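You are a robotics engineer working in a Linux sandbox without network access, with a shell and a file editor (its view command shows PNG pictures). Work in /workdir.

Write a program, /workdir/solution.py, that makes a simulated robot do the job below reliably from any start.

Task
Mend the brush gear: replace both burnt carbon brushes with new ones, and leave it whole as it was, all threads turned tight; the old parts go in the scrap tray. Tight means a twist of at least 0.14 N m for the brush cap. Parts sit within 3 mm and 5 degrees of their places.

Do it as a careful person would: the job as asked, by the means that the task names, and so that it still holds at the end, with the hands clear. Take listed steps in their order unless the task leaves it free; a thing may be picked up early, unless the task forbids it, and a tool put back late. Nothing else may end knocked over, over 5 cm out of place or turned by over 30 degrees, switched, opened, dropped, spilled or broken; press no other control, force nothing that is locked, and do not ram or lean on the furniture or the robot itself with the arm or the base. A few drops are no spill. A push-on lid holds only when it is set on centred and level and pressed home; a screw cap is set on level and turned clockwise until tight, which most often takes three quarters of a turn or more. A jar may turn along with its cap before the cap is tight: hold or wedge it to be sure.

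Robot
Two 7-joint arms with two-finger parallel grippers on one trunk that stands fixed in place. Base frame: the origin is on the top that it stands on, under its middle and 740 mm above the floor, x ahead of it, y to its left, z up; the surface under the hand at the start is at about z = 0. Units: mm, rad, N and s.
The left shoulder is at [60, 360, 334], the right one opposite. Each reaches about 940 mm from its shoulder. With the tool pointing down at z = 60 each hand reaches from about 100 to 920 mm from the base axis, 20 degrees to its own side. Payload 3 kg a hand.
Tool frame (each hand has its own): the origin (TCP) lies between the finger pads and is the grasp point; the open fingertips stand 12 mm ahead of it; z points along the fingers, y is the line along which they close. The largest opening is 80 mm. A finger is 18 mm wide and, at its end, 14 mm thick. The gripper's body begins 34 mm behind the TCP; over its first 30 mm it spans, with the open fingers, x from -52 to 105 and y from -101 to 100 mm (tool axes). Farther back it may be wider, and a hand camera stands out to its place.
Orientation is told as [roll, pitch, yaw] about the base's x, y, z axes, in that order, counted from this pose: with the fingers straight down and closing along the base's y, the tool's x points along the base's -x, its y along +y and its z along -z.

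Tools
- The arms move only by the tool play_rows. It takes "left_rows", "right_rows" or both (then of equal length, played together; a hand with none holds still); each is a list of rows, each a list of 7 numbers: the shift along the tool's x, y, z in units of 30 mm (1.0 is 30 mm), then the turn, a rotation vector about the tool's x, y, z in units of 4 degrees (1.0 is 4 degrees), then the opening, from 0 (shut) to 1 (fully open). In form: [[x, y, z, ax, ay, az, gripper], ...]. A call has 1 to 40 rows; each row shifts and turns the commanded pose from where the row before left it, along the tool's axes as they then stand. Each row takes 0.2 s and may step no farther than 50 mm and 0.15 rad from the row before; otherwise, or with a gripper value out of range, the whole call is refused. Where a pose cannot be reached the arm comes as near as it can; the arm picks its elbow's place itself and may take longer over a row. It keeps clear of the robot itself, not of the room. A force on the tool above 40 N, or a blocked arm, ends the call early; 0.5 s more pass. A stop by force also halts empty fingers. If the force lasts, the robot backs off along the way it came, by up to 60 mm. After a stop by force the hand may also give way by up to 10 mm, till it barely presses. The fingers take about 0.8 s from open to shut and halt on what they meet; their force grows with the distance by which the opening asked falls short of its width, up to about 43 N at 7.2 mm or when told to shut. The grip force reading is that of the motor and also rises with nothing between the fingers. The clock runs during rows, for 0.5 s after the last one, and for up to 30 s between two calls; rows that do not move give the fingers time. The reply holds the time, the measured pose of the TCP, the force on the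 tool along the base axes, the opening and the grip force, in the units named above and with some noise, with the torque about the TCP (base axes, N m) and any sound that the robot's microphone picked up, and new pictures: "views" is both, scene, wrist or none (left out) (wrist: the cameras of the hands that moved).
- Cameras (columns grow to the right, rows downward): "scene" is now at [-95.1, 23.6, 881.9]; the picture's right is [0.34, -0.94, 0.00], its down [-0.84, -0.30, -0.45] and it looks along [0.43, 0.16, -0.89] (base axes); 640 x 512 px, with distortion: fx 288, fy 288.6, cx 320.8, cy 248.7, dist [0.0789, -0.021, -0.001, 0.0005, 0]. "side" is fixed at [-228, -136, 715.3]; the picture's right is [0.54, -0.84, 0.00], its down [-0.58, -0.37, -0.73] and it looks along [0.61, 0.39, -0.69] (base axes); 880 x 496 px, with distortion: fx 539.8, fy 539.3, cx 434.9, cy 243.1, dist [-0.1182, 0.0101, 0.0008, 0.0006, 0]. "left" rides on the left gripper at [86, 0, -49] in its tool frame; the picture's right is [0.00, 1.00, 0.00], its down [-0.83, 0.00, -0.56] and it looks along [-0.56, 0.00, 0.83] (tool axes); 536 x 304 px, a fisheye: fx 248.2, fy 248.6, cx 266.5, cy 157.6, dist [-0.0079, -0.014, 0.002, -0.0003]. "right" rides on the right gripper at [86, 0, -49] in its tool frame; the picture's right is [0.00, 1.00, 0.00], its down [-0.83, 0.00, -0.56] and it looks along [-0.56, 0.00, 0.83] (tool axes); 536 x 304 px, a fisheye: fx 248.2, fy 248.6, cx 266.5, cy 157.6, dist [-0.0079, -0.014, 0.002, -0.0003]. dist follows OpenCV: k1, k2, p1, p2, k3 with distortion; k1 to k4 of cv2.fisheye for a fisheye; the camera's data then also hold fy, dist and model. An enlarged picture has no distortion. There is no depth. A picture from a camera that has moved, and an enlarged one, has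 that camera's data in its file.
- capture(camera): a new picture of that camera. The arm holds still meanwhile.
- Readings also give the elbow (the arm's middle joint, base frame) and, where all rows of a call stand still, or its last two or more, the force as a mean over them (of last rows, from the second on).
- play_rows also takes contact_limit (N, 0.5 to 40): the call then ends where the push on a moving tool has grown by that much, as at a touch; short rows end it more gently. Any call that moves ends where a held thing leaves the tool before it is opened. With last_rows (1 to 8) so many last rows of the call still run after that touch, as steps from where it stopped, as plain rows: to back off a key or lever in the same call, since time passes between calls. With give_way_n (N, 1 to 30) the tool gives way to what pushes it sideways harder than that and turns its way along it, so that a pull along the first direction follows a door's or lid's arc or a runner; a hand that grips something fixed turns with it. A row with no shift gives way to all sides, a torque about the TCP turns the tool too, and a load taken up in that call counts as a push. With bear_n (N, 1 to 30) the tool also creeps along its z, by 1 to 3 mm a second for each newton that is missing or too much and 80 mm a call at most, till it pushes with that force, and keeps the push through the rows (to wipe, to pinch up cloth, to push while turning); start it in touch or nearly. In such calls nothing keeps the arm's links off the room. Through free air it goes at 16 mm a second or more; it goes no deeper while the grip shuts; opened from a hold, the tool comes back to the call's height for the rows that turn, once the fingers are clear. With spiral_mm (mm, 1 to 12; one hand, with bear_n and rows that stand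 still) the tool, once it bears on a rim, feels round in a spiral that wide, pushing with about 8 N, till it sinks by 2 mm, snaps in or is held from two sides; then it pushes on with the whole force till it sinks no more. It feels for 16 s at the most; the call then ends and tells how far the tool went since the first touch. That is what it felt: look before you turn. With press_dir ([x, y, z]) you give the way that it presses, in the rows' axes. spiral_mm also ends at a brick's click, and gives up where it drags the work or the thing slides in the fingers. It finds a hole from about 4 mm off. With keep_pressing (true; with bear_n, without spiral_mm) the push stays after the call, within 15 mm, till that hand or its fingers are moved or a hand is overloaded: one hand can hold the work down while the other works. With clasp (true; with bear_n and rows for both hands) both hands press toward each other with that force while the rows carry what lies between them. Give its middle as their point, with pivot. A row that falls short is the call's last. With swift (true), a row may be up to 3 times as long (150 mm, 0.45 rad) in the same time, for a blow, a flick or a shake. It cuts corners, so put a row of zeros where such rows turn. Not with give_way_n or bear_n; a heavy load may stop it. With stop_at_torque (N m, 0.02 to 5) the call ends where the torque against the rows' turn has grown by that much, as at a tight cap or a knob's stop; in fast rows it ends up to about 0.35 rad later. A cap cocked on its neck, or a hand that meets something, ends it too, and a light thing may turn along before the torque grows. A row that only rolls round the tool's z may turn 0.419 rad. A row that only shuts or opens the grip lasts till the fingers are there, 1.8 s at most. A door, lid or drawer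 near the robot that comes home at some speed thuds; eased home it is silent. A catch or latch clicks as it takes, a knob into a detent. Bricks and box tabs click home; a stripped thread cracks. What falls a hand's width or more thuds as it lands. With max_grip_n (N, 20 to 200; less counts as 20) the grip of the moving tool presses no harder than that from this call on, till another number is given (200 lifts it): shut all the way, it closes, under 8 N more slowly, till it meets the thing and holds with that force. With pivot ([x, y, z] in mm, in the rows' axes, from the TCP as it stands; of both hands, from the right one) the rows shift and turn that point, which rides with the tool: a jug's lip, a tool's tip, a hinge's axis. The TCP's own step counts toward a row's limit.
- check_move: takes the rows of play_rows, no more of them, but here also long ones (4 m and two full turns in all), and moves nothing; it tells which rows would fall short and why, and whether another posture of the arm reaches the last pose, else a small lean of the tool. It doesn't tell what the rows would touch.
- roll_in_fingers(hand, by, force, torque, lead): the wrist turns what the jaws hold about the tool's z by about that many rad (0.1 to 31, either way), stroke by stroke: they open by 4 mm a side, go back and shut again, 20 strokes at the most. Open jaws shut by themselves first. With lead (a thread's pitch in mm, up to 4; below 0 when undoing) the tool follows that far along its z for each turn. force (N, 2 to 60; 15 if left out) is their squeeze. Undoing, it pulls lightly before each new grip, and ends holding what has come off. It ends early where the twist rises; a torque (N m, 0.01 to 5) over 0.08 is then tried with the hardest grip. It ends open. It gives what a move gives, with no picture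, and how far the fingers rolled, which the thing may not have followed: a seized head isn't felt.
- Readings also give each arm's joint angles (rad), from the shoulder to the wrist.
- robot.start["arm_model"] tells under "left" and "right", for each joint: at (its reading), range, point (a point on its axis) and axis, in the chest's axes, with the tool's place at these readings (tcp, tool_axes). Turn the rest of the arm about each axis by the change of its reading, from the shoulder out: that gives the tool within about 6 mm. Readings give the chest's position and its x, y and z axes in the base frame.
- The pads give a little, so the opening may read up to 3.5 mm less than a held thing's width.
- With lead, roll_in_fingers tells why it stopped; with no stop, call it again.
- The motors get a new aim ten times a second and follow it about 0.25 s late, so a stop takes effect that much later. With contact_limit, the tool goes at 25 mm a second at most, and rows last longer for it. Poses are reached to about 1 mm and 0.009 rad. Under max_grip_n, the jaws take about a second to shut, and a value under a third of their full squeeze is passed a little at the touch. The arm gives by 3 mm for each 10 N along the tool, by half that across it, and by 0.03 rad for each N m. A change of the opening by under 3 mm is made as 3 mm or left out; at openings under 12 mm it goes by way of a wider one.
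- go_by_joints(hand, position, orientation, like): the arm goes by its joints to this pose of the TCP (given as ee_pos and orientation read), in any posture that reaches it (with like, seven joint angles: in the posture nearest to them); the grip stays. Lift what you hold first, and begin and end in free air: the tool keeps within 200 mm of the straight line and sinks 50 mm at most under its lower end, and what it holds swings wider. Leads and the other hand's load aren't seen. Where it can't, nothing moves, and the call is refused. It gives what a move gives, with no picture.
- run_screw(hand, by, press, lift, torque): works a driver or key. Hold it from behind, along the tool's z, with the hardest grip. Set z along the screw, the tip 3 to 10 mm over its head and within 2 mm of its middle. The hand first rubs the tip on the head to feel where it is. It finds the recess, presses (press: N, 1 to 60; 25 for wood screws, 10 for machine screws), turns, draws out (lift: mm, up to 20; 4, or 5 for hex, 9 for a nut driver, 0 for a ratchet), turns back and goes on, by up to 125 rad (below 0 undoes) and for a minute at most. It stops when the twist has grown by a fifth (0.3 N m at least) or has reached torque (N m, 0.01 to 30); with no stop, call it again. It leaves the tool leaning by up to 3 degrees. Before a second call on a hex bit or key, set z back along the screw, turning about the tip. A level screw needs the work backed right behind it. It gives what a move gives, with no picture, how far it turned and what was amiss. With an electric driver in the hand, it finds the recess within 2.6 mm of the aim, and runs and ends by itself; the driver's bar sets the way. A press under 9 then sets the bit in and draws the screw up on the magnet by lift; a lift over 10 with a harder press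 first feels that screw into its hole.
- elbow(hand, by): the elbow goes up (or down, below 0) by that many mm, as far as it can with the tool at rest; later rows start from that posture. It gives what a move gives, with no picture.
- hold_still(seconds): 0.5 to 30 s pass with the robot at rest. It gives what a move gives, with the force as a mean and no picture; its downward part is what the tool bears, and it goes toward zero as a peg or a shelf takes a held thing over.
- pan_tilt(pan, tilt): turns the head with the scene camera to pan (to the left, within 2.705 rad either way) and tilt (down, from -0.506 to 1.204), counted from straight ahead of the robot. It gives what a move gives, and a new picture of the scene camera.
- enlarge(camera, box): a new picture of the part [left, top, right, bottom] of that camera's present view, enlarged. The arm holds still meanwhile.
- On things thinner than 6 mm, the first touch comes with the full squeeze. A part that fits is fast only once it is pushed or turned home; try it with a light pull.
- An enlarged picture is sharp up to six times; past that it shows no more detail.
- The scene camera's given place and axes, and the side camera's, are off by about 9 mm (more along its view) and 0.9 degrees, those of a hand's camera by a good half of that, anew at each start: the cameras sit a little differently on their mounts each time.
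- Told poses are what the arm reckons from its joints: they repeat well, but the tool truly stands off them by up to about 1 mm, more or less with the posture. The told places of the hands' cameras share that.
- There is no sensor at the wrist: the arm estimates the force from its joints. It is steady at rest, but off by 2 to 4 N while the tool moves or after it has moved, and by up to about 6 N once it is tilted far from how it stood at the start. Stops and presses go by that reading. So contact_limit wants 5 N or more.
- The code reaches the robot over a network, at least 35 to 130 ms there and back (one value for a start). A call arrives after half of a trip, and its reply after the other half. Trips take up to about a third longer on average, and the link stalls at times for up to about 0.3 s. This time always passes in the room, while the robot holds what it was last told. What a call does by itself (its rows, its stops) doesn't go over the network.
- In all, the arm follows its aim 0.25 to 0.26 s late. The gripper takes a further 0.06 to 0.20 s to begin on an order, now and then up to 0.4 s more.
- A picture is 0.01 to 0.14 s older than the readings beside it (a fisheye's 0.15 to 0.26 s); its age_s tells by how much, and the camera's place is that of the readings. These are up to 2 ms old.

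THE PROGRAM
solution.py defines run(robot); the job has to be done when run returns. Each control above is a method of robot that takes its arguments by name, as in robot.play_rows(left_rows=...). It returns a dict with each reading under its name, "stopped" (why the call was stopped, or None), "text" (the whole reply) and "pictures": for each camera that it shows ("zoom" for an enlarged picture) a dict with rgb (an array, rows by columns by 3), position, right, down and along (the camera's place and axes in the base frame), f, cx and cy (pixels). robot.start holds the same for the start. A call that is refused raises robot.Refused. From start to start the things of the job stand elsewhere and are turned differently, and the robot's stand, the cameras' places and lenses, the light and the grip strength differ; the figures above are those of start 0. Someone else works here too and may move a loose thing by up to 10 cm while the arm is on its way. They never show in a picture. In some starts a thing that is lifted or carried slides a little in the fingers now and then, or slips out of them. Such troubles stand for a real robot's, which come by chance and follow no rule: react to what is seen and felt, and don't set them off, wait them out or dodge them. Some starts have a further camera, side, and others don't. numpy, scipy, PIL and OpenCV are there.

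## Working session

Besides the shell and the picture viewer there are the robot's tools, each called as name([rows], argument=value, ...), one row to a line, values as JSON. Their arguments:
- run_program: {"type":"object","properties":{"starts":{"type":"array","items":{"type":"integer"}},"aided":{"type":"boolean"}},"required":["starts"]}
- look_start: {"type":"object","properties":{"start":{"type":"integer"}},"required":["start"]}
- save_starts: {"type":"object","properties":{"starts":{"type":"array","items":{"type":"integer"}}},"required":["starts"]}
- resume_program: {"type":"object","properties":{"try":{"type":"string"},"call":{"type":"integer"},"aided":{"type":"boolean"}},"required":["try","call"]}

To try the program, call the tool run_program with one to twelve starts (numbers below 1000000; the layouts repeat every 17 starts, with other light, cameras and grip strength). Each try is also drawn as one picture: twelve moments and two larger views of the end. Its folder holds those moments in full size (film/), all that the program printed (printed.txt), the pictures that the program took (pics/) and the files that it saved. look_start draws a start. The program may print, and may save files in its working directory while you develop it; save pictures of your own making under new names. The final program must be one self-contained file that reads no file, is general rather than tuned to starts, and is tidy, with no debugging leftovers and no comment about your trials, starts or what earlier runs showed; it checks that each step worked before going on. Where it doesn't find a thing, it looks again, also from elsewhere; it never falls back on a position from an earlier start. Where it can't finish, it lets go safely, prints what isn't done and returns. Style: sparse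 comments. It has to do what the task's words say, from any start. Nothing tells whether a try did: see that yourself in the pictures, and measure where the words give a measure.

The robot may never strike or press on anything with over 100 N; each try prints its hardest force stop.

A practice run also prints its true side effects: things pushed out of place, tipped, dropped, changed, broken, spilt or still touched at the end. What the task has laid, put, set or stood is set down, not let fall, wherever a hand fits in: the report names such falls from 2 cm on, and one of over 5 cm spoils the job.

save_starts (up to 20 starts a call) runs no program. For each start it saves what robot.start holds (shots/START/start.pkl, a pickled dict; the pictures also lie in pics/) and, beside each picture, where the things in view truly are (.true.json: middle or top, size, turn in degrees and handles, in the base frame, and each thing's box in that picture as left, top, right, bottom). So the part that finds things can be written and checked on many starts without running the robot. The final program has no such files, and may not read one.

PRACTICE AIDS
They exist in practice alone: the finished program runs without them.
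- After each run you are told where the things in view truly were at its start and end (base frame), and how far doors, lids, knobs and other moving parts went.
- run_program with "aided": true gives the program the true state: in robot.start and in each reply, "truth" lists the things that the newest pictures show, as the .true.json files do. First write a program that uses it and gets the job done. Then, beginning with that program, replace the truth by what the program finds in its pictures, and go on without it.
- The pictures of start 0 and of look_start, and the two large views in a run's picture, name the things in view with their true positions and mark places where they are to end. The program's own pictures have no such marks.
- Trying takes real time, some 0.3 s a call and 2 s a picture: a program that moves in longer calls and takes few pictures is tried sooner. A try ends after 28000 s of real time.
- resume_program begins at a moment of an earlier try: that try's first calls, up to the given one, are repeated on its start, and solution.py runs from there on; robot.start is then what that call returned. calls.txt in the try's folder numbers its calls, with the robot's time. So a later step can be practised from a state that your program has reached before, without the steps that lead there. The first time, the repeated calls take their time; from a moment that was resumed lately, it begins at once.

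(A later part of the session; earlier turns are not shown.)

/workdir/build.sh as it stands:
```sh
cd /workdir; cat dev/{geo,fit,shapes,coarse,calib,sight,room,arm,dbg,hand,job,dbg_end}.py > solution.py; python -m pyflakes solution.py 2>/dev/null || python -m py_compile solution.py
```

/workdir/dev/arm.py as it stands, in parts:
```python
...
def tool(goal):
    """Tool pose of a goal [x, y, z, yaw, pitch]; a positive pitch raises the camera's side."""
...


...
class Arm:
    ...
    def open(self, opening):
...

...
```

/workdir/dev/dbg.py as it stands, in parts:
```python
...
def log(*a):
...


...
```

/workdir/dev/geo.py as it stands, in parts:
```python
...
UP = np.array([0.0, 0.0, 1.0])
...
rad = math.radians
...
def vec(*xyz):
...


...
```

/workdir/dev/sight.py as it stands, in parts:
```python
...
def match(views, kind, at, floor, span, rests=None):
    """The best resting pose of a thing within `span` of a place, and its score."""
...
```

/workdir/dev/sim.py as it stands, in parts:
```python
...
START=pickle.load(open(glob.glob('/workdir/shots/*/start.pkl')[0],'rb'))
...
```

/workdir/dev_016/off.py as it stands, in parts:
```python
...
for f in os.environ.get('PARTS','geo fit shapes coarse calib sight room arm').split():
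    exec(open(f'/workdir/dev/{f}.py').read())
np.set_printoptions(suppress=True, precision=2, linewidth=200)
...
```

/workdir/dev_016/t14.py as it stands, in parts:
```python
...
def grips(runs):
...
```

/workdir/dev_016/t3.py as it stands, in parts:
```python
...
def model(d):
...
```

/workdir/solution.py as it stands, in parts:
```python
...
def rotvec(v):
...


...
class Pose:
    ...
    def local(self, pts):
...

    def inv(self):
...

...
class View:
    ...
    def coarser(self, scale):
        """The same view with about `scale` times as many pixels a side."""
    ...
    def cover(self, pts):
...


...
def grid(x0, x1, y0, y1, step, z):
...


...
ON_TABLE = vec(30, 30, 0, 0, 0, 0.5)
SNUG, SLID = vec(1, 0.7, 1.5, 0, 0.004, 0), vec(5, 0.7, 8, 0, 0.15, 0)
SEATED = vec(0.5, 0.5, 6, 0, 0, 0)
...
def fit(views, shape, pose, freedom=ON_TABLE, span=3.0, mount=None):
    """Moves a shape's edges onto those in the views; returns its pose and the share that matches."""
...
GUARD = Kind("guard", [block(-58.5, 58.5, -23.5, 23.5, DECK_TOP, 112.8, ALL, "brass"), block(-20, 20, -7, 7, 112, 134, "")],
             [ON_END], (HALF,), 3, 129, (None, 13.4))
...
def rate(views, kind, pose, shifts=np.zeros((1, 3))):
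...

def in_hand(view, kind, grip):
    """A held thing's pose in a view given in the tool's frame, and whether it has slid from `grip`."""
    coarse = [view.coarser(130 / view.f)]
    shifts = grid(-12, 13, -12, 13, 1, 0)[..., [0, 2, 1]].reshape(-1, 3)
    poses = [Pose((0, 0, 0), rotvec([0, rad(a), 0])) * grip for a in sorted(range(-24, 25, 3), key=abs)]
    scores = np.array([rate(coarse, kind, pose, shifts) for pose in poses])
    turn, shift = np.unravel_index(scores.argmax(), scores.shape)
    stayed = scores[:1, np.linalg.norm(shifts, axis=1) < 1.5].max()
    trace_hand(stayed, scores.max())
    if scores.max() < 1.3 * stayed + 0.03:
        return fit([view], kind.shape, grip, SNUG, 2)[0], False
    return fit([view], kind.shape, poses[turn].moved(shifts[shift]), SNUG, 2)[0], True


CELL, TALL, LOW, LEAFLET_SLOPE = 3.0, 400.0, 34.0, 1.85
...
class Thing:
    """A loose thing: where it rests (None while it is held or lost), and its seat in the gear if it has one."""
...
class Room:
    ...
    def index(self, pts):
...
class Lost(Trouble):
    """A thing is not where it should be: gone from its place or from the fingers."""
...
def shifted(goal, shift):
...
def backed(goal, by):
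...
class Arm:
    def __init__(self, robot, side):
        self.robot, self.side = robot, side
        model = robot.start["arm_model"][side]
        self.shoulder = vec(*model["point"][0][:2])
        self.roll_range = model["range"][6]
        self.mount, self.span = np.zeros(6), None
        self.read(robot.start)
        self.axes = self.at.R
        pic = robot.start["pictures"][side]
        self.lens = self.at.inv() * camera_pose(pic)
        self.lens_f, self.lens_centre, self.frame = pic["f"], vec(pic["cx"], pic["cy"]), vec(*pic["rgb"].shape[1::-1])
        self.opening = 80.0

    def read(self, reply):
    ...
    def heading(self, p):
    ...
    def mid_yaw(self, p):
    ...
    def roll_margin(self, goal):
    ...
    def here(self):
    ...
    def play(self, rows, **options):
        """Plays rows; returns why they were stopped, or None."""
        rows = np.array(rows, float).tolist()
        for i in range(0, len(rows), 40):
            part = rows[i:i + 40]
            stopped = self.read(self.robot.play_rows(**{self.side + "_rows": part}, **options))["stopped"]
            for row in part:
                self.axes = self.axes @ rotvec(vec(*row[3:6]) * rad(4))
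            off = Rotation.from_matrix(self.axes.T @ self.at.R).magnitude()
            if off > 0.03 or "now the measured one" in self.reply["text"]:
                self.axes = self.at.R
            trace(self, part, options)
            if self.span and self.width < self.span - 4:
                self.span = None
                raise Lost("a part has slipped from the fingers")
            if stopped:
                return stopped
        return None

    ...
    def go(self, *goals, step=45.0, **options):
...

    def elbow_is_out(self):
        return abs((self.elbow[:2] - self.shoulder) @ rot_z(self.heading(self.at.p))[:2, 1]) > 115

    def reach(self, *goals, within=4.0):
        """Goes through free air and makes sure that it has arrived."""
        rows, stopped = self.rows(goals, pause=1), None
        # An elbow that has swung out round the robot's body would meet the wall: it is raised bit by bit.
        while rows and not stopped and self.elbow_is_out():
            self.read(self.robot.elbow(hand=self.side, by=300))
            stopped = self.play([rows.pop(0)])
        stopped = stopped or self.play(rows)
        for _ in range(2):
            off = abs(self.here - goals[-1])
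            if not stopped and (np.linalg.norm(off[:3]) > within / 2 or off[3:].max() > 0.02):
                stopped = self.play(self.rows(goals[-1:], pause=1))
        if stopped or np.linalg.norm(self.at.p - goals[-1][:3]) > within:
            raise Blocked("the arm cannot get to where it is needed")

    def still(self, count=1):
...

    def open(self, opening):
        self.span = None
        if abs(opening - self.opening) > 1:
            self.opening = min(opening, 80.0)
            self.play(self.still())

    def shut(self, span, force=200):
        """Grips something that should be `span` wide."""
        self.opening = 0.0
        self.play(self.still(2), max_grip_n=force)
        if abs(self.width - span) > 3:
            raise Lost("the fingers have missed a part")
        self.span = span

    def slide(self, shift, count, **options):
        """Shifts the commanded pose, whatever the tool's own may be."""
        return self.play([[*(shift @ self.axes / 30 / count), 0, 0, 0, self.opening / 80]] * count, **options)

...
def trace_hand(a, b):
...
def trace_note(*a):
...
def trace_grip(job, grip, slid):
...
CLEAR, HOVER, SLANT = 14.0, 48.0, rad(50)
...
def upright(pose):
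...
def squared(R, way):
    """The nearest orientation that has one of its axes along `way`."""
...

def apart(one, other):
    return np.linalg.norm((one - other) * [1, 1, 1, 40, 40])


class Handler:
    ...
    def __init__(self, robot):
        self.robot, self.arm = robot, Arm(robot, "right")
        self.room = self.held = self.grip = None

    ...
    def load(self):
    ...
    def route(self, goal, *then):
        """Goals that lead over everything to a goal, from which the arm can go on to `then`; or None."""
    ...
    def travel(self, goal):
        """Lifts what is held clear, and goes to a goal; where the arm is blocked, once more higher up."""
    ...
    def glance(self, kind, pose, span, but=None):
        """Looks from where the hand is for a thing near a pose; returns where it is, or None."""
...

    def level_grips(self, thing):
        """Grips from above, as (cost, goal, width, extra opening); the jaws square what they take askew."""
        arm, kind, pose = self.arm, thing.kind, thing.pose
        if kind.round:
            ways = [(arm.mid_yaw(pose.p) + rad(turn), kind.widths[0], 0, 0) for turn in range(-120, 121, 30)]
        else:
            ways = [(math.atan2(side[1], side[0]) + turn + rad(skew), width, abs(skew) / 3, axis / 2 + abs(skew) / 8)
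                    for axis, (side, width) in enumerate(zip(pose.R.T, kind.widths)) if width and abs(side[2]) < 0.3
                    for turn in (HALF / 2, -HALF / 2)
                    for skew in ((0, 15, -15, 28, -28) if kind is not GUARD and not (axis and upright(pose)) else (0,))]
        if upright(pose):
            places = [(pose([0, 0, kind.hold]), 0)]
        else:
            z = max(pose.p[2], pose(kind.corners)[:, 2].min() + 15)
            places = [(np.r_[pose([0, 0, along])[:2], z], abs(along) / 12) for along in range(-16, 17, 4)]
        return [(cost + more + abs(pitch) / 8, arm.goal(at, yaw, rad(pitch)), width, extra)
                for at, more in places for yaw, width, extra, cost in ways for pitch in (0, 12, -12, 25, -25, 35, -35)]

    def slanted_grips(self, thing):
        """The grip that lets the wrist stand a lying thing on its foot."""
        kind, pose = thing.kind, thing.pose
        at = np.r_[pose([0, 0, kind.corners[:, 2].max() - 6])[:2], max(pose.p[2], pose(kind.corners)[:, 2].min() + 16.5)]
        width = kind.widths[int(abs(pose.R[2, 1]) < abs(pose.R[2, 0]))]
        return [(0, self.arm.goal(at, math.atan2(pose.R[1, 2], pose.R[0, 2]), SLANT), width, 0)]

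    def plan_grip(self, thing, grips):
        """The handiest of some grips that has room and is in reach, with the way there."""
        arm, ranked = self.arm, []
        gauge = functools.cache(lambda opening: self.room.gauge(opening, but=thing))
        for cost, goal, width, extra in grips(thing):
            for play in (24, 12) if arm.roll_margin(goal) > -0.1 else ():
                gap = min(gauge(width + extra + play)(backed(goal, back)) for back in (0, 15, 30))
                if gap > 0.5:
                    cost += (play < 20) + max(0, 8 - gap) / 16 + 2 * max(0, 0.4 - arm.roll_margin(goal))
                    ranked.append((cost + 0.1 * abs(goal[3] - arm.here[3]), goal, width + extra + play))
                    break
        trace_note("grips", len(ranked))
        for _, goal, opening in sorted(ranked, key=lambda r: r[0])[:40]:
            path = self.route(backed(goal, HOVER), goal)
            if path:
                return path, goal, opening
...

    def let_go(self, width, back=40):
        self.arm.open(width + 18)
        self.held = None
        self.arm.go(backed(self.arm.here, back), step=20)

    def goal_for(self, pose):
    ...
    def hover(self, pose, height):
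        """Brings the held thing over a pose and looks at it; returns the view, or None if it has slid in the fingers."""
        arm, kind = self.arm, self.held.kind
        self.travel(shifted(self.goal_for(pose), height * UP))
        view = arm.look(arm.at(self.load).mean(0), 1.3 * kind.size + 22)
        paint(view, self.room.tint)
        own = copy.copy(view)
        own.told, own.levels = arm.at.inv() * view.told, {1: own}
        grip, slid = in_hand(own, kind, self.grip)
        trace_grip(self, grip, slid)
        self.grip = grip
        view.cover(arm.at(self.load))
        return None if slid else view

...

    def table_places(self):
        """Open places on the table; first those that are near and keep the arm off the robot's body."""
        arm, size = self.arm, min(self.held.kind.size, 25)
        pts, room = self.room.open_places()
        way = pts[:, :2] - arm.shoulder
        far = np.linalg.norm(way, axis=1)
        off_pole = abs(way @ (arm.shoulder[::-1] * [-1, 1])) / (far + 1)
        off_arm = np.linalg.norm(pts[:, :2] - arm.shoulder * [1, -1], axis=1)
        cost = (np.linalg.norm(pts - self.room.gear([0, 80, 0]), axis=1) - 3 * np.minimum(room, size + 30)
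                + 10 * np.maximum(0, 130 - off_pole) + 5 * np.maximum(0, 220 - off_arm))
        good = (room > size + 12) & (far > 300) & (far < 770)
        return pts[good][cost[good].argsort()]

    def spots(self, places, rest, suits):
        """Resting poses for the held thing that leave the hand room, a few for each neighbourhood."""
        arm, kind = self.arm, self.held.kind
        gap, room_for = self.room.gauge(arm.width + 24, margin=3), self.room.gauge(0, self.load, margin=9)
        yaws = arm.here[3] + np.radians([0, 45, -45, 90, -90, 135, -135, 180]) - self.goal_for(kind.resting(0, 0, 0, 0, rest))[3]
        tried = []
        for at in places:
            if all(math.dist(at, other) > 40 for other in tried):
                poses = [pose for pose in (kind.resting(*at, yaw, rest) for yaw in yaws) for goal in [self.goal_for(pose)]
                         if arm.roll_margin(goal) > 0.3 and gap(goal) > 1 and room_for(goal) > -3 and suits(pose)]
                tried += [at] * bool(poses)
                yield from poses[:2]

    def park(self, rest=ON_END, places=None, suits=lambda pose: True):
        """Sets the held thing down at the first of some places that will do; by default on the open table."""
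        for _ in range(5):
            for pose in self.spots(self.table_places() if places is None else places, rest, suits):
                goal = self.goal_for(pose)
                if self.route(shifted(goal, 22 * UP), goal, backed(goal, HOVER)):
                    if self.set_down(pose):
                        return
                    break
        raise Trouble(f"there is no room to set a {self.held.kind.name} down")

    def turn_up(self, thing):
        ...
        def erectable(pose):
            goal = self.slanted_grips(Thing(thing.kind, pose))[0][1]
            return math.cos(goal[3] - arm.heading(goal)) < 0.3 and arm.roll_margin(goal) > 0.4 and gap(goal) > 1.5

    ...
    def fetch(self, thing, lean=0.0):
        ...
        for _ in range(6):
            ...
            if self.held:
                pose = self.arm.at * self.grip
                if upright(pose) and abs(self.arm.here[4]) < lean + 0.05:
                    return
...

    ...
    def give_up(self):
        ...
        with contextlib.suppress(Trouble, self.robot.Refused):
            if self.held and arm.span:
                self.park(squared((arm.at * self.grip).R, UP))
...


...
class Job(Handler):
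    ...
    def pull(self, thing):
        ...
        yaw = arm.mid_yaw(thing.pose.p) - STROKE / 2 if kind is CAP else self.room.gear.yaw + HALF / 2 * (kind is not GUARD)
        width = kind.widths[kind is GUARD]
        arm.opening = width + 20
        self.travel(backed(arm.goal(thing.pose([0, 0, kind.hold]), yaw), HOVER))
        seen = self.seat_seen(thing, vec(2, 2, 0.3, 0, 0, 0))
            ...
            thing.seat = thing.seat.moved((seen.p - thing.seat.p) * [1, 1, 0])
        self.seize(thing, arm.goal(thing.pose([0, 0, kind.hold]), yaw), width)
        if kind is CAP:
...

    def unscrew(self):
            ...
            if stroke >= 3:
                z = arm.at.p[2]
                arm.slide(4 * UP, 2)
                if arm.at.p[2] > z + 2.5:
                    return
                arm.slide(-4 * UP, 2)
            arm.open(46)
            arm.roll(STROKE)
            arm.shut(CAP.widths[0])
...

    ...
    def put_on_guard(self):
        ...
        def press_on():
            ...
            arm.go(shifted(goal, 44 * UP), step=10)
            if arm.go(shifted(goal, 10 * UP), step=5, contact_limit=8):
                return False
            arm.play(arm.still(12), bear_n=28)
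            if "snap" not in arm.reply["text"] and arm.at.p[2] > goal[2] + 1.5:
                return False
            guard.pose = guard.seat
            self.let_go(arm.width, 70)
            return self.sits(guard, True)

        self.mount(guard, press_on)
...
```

View /workdir/tmp/m.png

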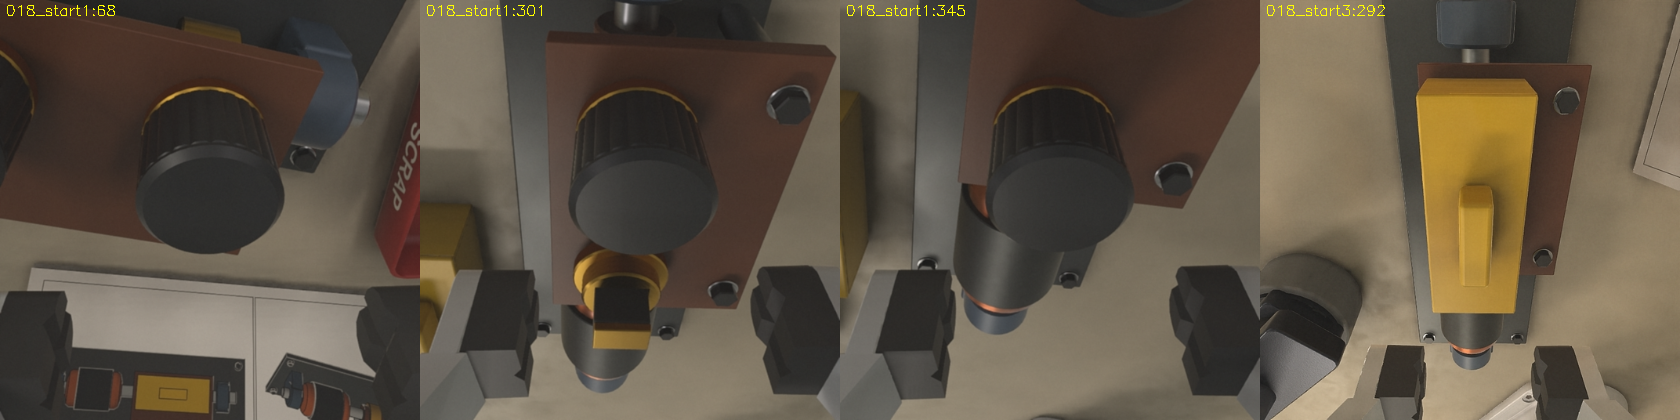

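```bash
cd /workdir && grep -H "bear_n': 28" runs/01[568]*/log.txt | cut -c6-300 | sed 's/e\[.*\] {/{/'; grep -B9 -A7 't428.1' runs/018_start3/log.txt | cut -c1-230 | sed 's/e\[[^]]*\]//'; grep -B3 -A6 't186.0' runs/018_start1/log.txt | cut -c1-130 | sed 's/e\[[^]]*\]//'
```

```text
015_start0/log.txt:  t496.4 n12 p[291.   65.6 129.1] y225.1 p-0.6 w13.4 f[-4.8 -8.2 24.6] tz0.06 {'bear_n': 28} heard: snap
016_start13/log.txt:  t412.7 n12 p[291.4  65.  128.7] y224.9 p-0.1 w13.4 f[ -3.6 -12.4  28.8] tz0.3 {'bear_n': 28} heard: snap
016_start19/log.txt:  t439.4 n12 p[324.4  98.9 129.5] y225.2 p0.1 w13.5 f[ -2.1 -11.5  27.3] tz0.28 {'bear_n': 28} heard: snap
016_start21/log.txt:  t413.7 n12 p[326.4 100.3 128.7] y45.1 p0.1 w13.7 f[ -9.9 -14.8  28.8] tz-0.09 {'bear_n': 28} heard: snap
018_start1/log.txt:  t531.8 n12 p[324.7  99.1 132.1] y45.0 p-0.1 w13.6 f[ -3.2 -11.1  28.3] tz0.1 {'bear_n': 28} heard: snap hardest press of base, trunk or arm so far: 40 N
018_start3/log.txt:  t462.9 n12 p[219.5  -6.6 130.1] y225.1 p-0.0 w13.7 f[-1.5 -1.1  2.9] tz0.01 {'bear_n': 28} stopped in row 4 (right hand): the force on the tool passed its limit at 40 N (the readings are from after the stop)
  t405.9 n1 p[194.1 -31.7 105.2] y-22.0 p0.0 w46.2 f[-0.8  0.8  0.3] tz-0.07  
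  t408.8 n12 p[193.3 -30.5 104.3] y248.0 p-0.0 w46.2 f[-0.1  0.7  0. ] tz0.12  
  t409.6 n1 p[193.5 -30.6 106. ] y248.0 p-0.0 w46.2 f[-0.1  0.4 -0.1] tz0.06  
  t411.0 n2 p[194.7 -31.2 106. ] y248.0 p-0.0 w37.0 f[ 3.5 -1.3  0.4] tz0.05  {'max_grip_n': 28}
  t414.9 n12 p[193.9 -31.7 104.3] y-22.0 p0.0 w37.0 f[ 0.9 -0.5  0.4] tz-0.15  {'bear_n': 5, 'stop_at_torque': 0.3}
  t416.0 n1 p[193.9 -30.6 105.4] y-22.0 p0.0 w46.2 f[-0.9  0.5  0.6] tz-0.1  
  t419.0 n12 p[193.6 -30.7 105.9] y248.0 p-0.0 w46.2 f[-0.9  0.7  0.2] tz0.02  
  t419.8 n1 p[192.4 -30.6 104.1] y248.0 p-0.0 w46.2 f[-0.7  0.4  0. ] tz0.03  
  t421.7 n2 p[194.7 -31.5 103.7] y248.0 p-0.0 w37.0 f[ 4.9 -2.7  1.1] tz-0.03  {'max_grip_n': 28}
  t428.1 n24 p[194.5 -31.9 100.6] y3.2 p0.0 w37.0 f[ 2.4  2.7 -4.4] tz-0.11  {'bear_n': 5, 'stop_at_torque': 0.3} stopped in row 24 (right hand): the force on the tool passed its limit at 44 N (the readings are
  t429.4 n1 p[194.4 -31.9 100.6] y3.2 p0.0 w46.2 f[-0.2 -0.7 -0.7] tz-0.12  
  t432.2 n11 p[194.5 -32.2 101.5] y248.0 p-0.4 w46.2 f[0.1 0.6 0.5] tz-0.05  
  t433.0 n1 p[193.2 -29.7 103.1] y248.0 p-0.0 w46.2 f[0.7 0.1 0.8] tz-0.06  
  t434.7 n2 p[194.9 -30.6 103. ] y248.0 p-0.0 w37.0 f[ 6.2 -1.5  0.8] tz0.11  {'max_grip_n': 28}
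  t436.2 n24 p[195.1 -31.5 102.6] y207.8 p-0.3 w37.2 f[-1.9 -0.1  0.6] tz-0.04  {'bear_n': 5, 'stop_at_torque': 0.3} stopped in row 5 (right hand): the torque grew by the amount asked
  t437.7 n1 p[195.9 -31.4 102.8] y207.8 p-0.3 w46.4 f[-0.6  0.9  0.3] tz-0.04  
  t438.7 n2 p[195.6 -31.  103. ] y248.0 p-0.3 w46.4 f[ 0.  -0.5  0.5] tz-0.07  
  t180.1 n12 p[298.   75.1 102.9] y-28.7 p-0.0 w45.9 f[-0.8  0.5  0.5] tz-0.08  
  t181.9 n2 p[298.1  75.3 103.4] y-28.7 p-0.0 w37.2 f[-1.3  0.6  0.4] tz0.04  {'max_grip_n': 200}
  t184.9 n12 p[300.6  75.9 105.8] y241.3 p0.0 w37.2 f[ 5.2  2.1 -0.2] tz-0.15  
  t186.0 n2 p[299.3  74.9 107.4] y241.8 p0.1 w37.2 f[-0.7 -0.4  0.4] tz-0.02   stopped in row 2 (right hand): 
  t187.0 n2 p[299.3  75.3 106.7] y241.8 p0.1 w37.2 f[-1.4 -2.6  7.8] tz0.0  
  t188.5 n1 p[299.2  75.2 106.9] y241.8 p0.1 w46.2 f[-0.6 -0.1  0.3] tz-0.01  
  t191.5 n12 p[299.6  75.4 103.4] y-28.2 p-0.2 w46.2 f[-1.9  0.4  1. ] tz0.0  
  t192.7 n2 p[299.5  75.1 103.3] y-28.2 p-0.2 w37.2 f[-2.  -0.4  1.1] tz-0.04  {'max_grip_n': 200}
  t195.7 n12 p[300.   74.8 105.1] y241.8 p0.1 w37.2 f[ 1.3 -0.4  0. ] tz-0.18  
  t196.7 n2 p[298.7  75.1 108.4] y241.8 p0.1 w37.2 f[-1.1 -0.4 -0.6] tz0.03  
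```

```bash
cd /workdir && grep -l 'hardest press' runs/018*/log.txt; grep -n -m1 -B12 -A6 'hardest press' runs/018_start1/log.txt | cut -c1-250; grep 'passed its limit' runs/018_start1/log.txt runs/018_start3/log.txt | cut -c1-200
```

```text
runs/018_start1/log.txt
170-    short [([229.0, 426.0, 44.0], 240, 0)] row 3, 4, 5 (row 3: the arm would meet the other arm; short by 43.0 mm and 0.244 rad; no clear posture reaches the last pose from 
171-    short [([229.0, 426.0, 44.0], 240, 0)] row 6, 7 (row 6: the arm would meet the other arm; short by 37.0 mm and 0.0 rad; no clear posture reaches the last pose from here;
172-    short [([229.0, 426.0, 44.0], 150, 12)] row 3, 4, 5 (row 3: the arm would meet the other arm; short by 105.0 mm and 0.105 rad; no clear posture reaches the last pose from
173-    short [([229.0, 426.0, 44.0], 150, 12)] row 3, 4, 5, 6 (row 3: the arm would meet the other arm; short by 16.0 mm and 0.035 rad; no clear posture reaches the last pose fr
174-    short [([229.0, 426.0, 44.0], 150, -12)] row 3, 4 (row 3: the arm would meet the other arm; short by 12.0 mm and 0.017 rad; another posture of the arm reaches the last pos
175-  t283.3 n17 p[237.9 421.6  90.6] y150.5 p-12.0 w35.6 f[-2.3  0.3 -0.9] tz-0.15 e[211. -71. 342.] 
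176-GLANCE 204 new brush [228.8 426.5  23. ] yaw60.5 z[  0.   0. 100.] -> [230.2 426.1  23. ] yaw58.6 z[  0.   0. 100.] 0.69 TRUE [231.0, 426.0, 23.0] yaw59.0 tilt0
177-  t284.8 n1 p[235.7 423.2  73.5] y148.6 p-12.0 w35.6 f[-0.2  1.  -0.7] tz-0.25 e[208. -69. 334.] 
178-  t286.8 n7 p[229.6 425.5  43.8] y148.6 p-12.0 w35.6 f[-0.8 -0.5  1.4] tz-0.11 e[195. -63. 316.] {'contact_limit': 12}
179-  t288.2 n2 p[229.6 425.5  43.9] y148.6 p-12.0 w11.8 f[-0.7 -0.4  1.5] tz-0.11 e[196. -63. 316.] {'max_grip_n': 200}
180-  t289.4 n3 p[229.3 425.8  55.5] y148.6 p-12.0 w11.8 f[-1.2 -1.2  0.2] tz-0.25 e[198. -64. 323.] 
181-    short [([298.0, 75.0, 156.0], 135, -12)] row 1 (row 1: the arm would meet the other arm; short by 78.0 mm and 0.0 rad; another posture of the arm reaches the last pose)
182:  t294.6 n20 p[336.6 145.1 163.7] y135.2 p-12.0 w11.8 f[-0.8 -2.  -0.2] tz-0.19 e[ 362. -351.  458.]  the right forearm leant on something, up to 41 N hardest press of base, trunk or arm so far: 40 N stopped in row 16 (right hand): the arm was bl
183-  t296.0 n4 p[336.2 144.8 233.6] y135.2 p-12.0 w11.8 f[-0.3 -0.3 -0.1] tz-0.02 e[ 351. -360.  482.]  hardest press of base, trunk or arm so far: 40 N
184-  t299.2 n1 p[317.3 109.4 233.8] y135.1 p-11.9 w11.8 f[-0.5  0.6 -0.6] tz-0.16 e[ 131. -281.  643.]  hardest press of base, trunk or arm so far: 40 N
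185-  t300.8 n5 p[298.3  74.6 156.3] y135.0 p-11.8 w11.8 f[-2.6  0.1  1.4] tz-0.14 e[ 154. -274.  635.]  hardest press of base, trunk or arm so far: 40 N
186-GRIP 217 new brush [ 4.5 -0.  20.4] -> [-2.8  0.4  5. ] 3.0 0.50 0.69 SLID [295.5  76.9 131.1] yaw45.2 z[ -4.   3. 100.] TRUE [299.0, 74.0, 134.0] yaw45.0 tilt0
187-NOTE MISS new brush
188-  t303.4 n7 p[355.1 -46.8  69.1] y135.0 p-14.8 w11.8 f[-0.7  0.5  0.9] tz-0.06 e[ 207. -288.  617.]  hardest press of base, trunk or arm so far: 40 N
runs/018_start1/log.txt:  t65.0 n4 p[233.4 197.5  68.9] y135.2 p19.3 w13.6 f[-0.5 -0.9  3.8] tz0.07 e[ 150. -130.  548.] {'contact_limit': 8} stopped in row 2 (right hand): the force on the tool passe
runs/018_start1/log.txt:  t186.0 n2 p[299.3  74.9 107.4] y241.8 p0.1 w37.2 f[-0.7 -0.4  0.4] tz-0.02 e[ 189. -250.  613.]  stopped in row 2 (right hand): the force on the tool passed its limit at 40 N
runs/018_start3/log.txt:  t385.2 n13 p[194.5 -31.4 107.3] y247.9 p0.1 w37.0 f[0.6 0.2 0. ] tz0.03 e[ 104. -304.  653.] {'contact_limit': 5} stopped in row 13 (right hand): the force on the tool passed
runs/018_start3/log.txt:  t428.1 n24 p[194.5 -31.9 100.6] y3.2 p0.0 w37.0 f[ 2.4  2.7 -4.4] tz-0.11 e[ 106. -296.  651.] {'bear_n': 5, 'stop_at_torque': 0.3} stopped in row 24 (right hand): the force 
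runs/018_start3/log.txt:  t462.9 n12 p[219.5  -6.6 130.1] y225.1 p-0.0 w13.7 f[-1.5 -1.1  2.9] tz0.01 e[ 119. -313.  652.] {'bear_n': 28} stopped in row 4 (right hand): the force on the tool passed it
```

```bash
cd /workdir && cat > dev/t26.py <<'E'
from sim import *
m=START['arm_model']['right']; print(np.round(m['point']),m['tcp'])
L=np.linalg.norm(vec(*m['point'][5])-m['tcp']); S=vec(60,-360,334)
for r in sorted(glob.glob('/workdir/runs/018*')):
    A=[]
    for l in open(r+'/log.txt'):
        k=re.match(r'  t([\d.]+) n\d+ p\[(.*?)\] y(\S+) p(\S+) .* e\[(.*?)\]',l)
        if k:
            p=np.array(k[2].split(),float); E=np.array(k[5].split(),float)
            if E[1]>100: continue
            W=tool(np.r_[p,rad(float(k[3])),rad(float(k[4]))])([0,0,-L]); a=(W-S)/np.linalg.norm(W-S)
            n=np.cross(a,UP); n/=np.linalg.norm(n); up=np.cross(n,a)
            A.append((float(k[1]),math.degrees(math.atan2((E-S)@n,(E-S)@up)),*p))
    A=np.array(A); print(r[-7:],np.percentile(A[:,1],[0,10,50,90,100]).round(),[(int(t),int(a),int(x),int(y),int(z)) for t,a,x,y,z in A[abs(A[:,1])>32]][:7])
E
python dev/t26.py
```

```text
[[  60. -360.    0.]
 [  60. -360.    0.]
 [ -14. -461.  290.]
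 [  57. -431.  319.]
 [ 373. -240.  184.]
 [ 373. -240.  184.]
 [ 446. -191.   77.]] [446.2, -190.7, -22.7]
_start1 [-5. -1. 12. 30. 79.] [(100, 39, 351, 126, 101), (101, 39, 351, 126, 101), (109, 39, 350, 125, 102), (111, 39, 350, 125, 102), (119, 39, 351, 126, 103), (120, 39, 351, 126, 103), (128, 38, 350, 125, 105)]
start12 [-11.  -6.  12.  26.  58.] [(315, 32, 249, 246, 14), (316, 32, 249, 245, 15), (318, 32, 249, 245, 26), (417, 58, 254, 375, 259)]
start14 [-5. -2. -1.  1. 13.] []
start15 [-6. -4.  5. 19. 31.] []
start16 [-5. -3.  6. 26. 35.] [(165, 33, 280, 339, 43), (167, 34, 279, 339, 24), (169, 34, 280, 341, 19), (170, 34, 279, 340, 19), (171, 33, 280, 340, 60)]
start24 [-5. -2.  9. 29. 37.] [(167, 35, 327, 351, 41), (169, 36, 328, 352, 25), (171, 36, 329, 352, 20), (172, 36, 328, 352, 19), (173, 34, 328, 352, 58)]
_start3 [-46. -17.  -0.  31.  43.] [(258, 33, 93, 56, 44), (260, 33, 93, 56, 44), (261, 32, 94, 57, 55), (272, 33, 194, -29, 156), (273, 32, 194, -30, 145), (288, -32, 243, 243, 66), (289, -33, 243, 247, 50)]
_start8 [-8. -3.  7. 21. 30.] []
```

```bash
cd /workdir && cat > dev/ed.py <<'E'
def sub(f,a,b,n=1):
    p=f'/workdir/dev/{f}.py'; s=open(p).read()
    assert s.count(a)>=1, (f,a[:60])
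    assert n!=1 or s.count(a)==1, ('many',f,a[:60])
    open(p,'w').write(s.replace(a,b))
def between(f,a,b,new):
    p=f'/workdir/dev/{f}.py'; s=open(p).read()
    i=s.index(a); j=s.index(b,i) if b else len(s)
    open(p,'w').write(s[:i]+new+s[j:])
E
cd dev && python - <<'E'
from ed import *
between('sight','def in_hand',None,'''def in_hand(view, kind, grip):
    """A held thing's pose in a view given in the tool's frame; None if it has slid from `grip`."""
    coarse = [view.coarser(130 / view.f)]
    shifts = grid(-12, 13, -12, 13, 1, 0)[..., [0, 2, 1]].reshape(-1, 3)
    stayed = rate(coarse, kind, grip, shifts[np.linalg.norm(shifts, axis=1) < 1.5]).max()
    best = max(rate(coarse, kind, Pose((0, 0, 0), rotvec([0, rad(a), 0])) * grip, shifts).max() for a in range(-24, 25, 3))
    trace_hand(stayed, best)
    return fit([view], kind.shape, grip, SNUG, 2)[0] if best < 1.3 * stayed + 0.03 else None
''')
sub('fit','SNUG, SLID = vec(1, 0.7, 1.5, 0, 0.004, 0), vec(5, 0.7, 8, 0, 0.15, 0)','SNUG = vec(1, 0.7, 1.5, 0, 0.004, 0)')
sub('arm','self.mount, self.span = np.zeros(6), None','self.mount, self.holding = np.zeros(6), False')
sub('arm','''        self.shoulder = vec(*model["point"][0][:2])
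''','''        self.shoulder, self.height = vec(*model["point"][0][:2]), robot.start["chest position"][2]
''')
sub('arm','''            if self.span and self.width < self.span - 4:
                self.span = None
''','''            if self.holding and self.width < 5:
                self.holding = False
''')
between('arm','    def elbow_is_out','    def reach','''    def elbow_is_out(self):
        shoulder = np.r_[self.shoulder, self.height]
        line = self.at([0, 0, -210]) - shoulder
        plane, upright_plane = np.cross(line, self.elbow - shoulder), np.cross(line, UP)
        return plane @ upright_plane < 0.7 * np.linalg.norm(plane) * np.linalg.norm(upright_plane)

''')
between('arm','    def open(self','    def slide','''    def open(self, opening):
        self.holding = False
        if abs(opening - self.opening) > 1:
            self.opening = min(opening, 80.0)
            self.play(self.still())

    def shut(self, width, force=200, least=None):
        """Grips something that should be about `width` wide."""
        self.opening = 0.0
        self.play(self.still(2), max_grip_n=force)
        if not (least or width - 3.5) < self.width < width + 3.5:
            raise Lost("the fingers have missed a part")
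        self.holding = True

''')
sub('hand','''def apart(one, other):''','''def spanned(thing, goal):
    """How wide a thing is between the jaws at a goal."""
    pts = tool(goal).local(thing.pose(thing.kind.skin))
    return 2 * abs(pts[(abs(pts[:, 0]) < 13) & (pts[:, 2] < 14), 1]).max(initial=0)


def leeway(gap, goal):
    return min(gap(backed(goal, back)) for back in (0, 15, 30))


def apart(one, other):''')
between('hand','    def level_grips','    def let_go','''    def level_grips(self, thing):
        """Grips from above, as (cost, goal); those that take a thing askew only serve to move it."""
        arm, kind, pose = self.arm, thing.kind, thing.pose
        if kind.round:
            yaws = [(0, arm.mid_yaw(pose.p) + rad(turn)) for turn in range(-120, 121, 30)]
        else:
            most = 0 if kind is GUARD else 45 if upright(pose) else 30
            yaws = [(axis / 2 + 4 * bool(skew) + abs(skew) / 30, math.atan2(side[1], side[0]) + rad(turn + skew))
                    for axis, side in enumerate(pose.R.T[:2]) if kind.widths[axis] and abs(side[2]) < 0.3
                    for turn in (90, -90) for skew in range(-most, most + 1, 15)]
        if upright(pose):
            places = [(0, pose([0, 0, kind.hold]))]
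        else:
            z = max(pose.p[2], pose(kind.corners)[:, 2].min() + 15.5)
            places = [(abs(along) / 12, np.r_[pose([0, 0, along])[:2], z]) for along in range(-16, 17, 4)]
        return [(cost + more + abs(pitch) / 8, arm.goal(at, yaw, rad(pitch)))
                for more, at in places for cost, yaw in yaws for pitch in (0, 12, -12, 25, -25, 35, -35)]

    def slanted_grips(self, thing):
        """The grip that lets the wrist stand a lying thing on its foot."""
        kind, pose = thing.kind, thing.pose
        at = np.r_[pose([0, 0, kind.corners[:, 2].max() - 6])[:2], max(pose.p[2], pose(kind.corners)[:, 2].min() + 16.5)]
        return [(0, self.arm.goal(at, math.atan2(pose.R[1, 2], pose.R[0, 2]), SLANT))]

    def plan_grip(self, thing, grips):
        """The handiest of some grips that has room and is in reach, with the way there and the opening."""
        arm, ranked = self.arm, []
        gauge = functools.cache(lambda opening: self.room.gauge(opening, but=thing))
        for cost, goal in grips(thing):
            for play in (24, 12) if arm.roll_margin(goal) > -0.1 else ():
                opening = 2 * round(spanned(thing, goal) / 2) + play
                gap = leeway(gauge(opening), goal)
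                if gap > 0.5:
                    cost += (play < 20) + max(0, 8 - gap) / 16 + 2 * max(0, 0.4 - arm.roll_margin(goal))
                    ranked.append((cost + 0.1 * abs(goal[3] - arm.here[3]), goal, opening))
                    break
        trace_note("grips", len(ranked))
        for _, goal, opening in sorted(ranked, key=lambda r: r[0])[:40]:
            path = self.route(backed(goal, HOVER), goal)
            if path:
                return path, goal, opening
        return None

    def take(self, thing, grips):
        """Grips a thing after a last look at it; False if none of the grips will do."""
        arm = self.arm
        for _ in range(4):
            plan = self.plan_grip(thing, grips)
            if plan is None:
                return False
            path, planned, arm.opening = plan
            arm.reach(*path)
            was, pose = thing.pose, self.glance(thing.kind, thing.pose, 12, thing)
            if pose is None:
                break
            thing.pose = pose
            if upright(pose) == upright(was):
                goal = min((goal for _, goal in grips(thing)), key=lambda goal: apart(goal, planned))
                if apart(goal, planned) < 6:
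                    self.seize(thing, goal)
                    return True
        raise Lost(f"a {thing.kind.name} is not in its place")

    def seize(self, thing, goal):
        arm, width = self.arm, spanned(thing, goal)
        self.askew = not thing.kind.round and abs(tool(goal).R[:, 1] @ thing.pose.R).max() < 0.99
        try:
            arm.go(backed(goal, 30))
            if arm.go(goal, step=5, contact_limit=12) or np.linalg.norm(arm.at.p - goal[:3]) > 3:
                raise Lost(f"the fingers cannot get round a {thing.kind.name}")
            arm.shut(width, least=8 * self.askew)
        except Lost:
            self.let_go(width)
            raise
        grip = arm.at.inv() * thing.pose
        # The jaws centre and square what they shut on.
        R = grip.R if thing.kind.round or self.askew else squared(grip.R, vec(0, 1, 0))
        self.held, self.grip, thing.pose = thing, Pose(grip.p * [1, 0, 1], R), None

''')
sub('hand','self.room = self.held = self.grip = None','self.room = self.held = self.grip = self.askew = None')
between('hand','        grip, slid = in_hand','    def table_places','''        grip = in_hand(own, kind, self.grip)
        trace_grip(self, grip or self.grip, grip is None)
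        if grip is None:
            return None
        self.grip = grip
        view.cover(arm.at(self.load))
        return view

    def set_down(self, pose):
        """Lowers the held thing till it bears at a pose and lets go; False if something is in the way."""
        arm, thing, goal = self.arm, self.held, self.goal_for(pose)
        self.travel(shifted(goal, 28 * UP))
        if not arm.go(shifted(goal, 12 * UP), step=4, contact_limit=8):
            arm.go(shifted(goal, -12 * UP), step=1.5, contact_limit=6)
        if arm.at.p[2] > goal[2] + 18:
            self.room.bound[np.linalg.norm((self.room.cells - pose.p)[..., :2], axis=-1) < thing.kind.size] = LOW
            return False
        thing.pose = pose
        self.let_go(arm.width)
        return True

''')
sub('hand','220 - off_arm','250 - off_arm')
sub('hand','(far > 300) & (far < 770)','(pts[:, 0] > 80) & (far > 300) & (far < 770)')
sub('hand','gap(goal) > 1 and room_for','gap(goal) > -1.5 and room_for')
sub('hand','self.route(shifted(goal, 22 * UP), goal,','self.route(shifted(goal, 28 * UP), goal,')
sub('hand','''            goal = self.slanted_grips(Thing(thing.kind, pose))[0][1]
            return math.cos(goal[3] - arm.heading(goal)) < 0.3 and arm.roll_margin(goal) > 0.4 and gap(goal) > 1.5''',
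'''            _, goal = self.slanted_grips(Thing(thing.kind, pose))[0]
            return arm.roll_margin(goal) > 0.4 and leeway(gap, goal) > 1.5 and self.route(backed(goal, HOVER), goal)''')
sub('hand','if upright(pose) and abs(self.arm.here[4]) < lean + 0.05:','if upright(pose) and not self.askew and abs(self.arm.here[4]) < lean + 0.05:')
sub('hand','self.held and arm.span','arm.holding',2)
sub('job','self.seize(thing, arm.goal(thing.pose([0, 0, kind.hold]), yaw), width)','self.seize(thing, arm.goal(thing.pose([0, 0, kind.hold]), yaw))')
sub('job','''        width = kind.widths[kind is GUARD]
        arm.opening = width + 20
''','''        arm.opening = kind.widths[kind is GUARD] + 20
''')
sub('job','''                z = arm.at.p[2]
                arm.slide(4 * UP, 2)
                if arm.at.p[2] > z + 2.5:
                    return
                arm.slide(-4 * UP, 2)
            arm.open(46)
''','''                at = arm.here
                if not arm.go(shifted(at, 7 * UP), step=1.2, contact_limit=12) and arm.at.p[2] > at[2] + 5:
                    return
                arm.go(at)
            arm.open(46)
''')
between('job','            if arm.go(shifted(goal, 10 * UP), step=5, contact_limit=8):','            guard.pose = guard.seat','''            if arm.go(shifted(goal, 10 * UP), step=5, contact_limit=8):
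                return False
            arm.go(shifted(goal, -6 * UP), step=1.5, contact_limit=8)
            for force in (18, 26, 30, 30):
                if "snap" not in arm.reply["text"]:
                    arm.play(arm.still(8), bear_n=force)
            if "snap" not in arm.reply["text"]:
                return False
''')
E
cd .. && bash build.sh && grep -n 'span' solution.py | grep -i 'arm.span\|self.span'; python - <<'E'
import pickle,glob
print([k for k in pickle.load(open(glob.glob('/workdir/shots/*/start.pkl')[0],'rb'))])
E
```

```text
['stopped', 'text', 'time', 'left_ee_pos', 'left_orientation', 'left_force', 'left_wrist_torque', 'left_width', 'left_gripper_force', 'left_joint angles', 'left_elbow', 'right_ee_pos', 'right_orientation', 'right_force', 'right_wrist_torque', 'right_width', 'right_gripper_force', 'right_joint angles', 'right_elbow', 'chest position', 'chest axes', 'head pan, tilt', 'pictures', 'arm_model']
```

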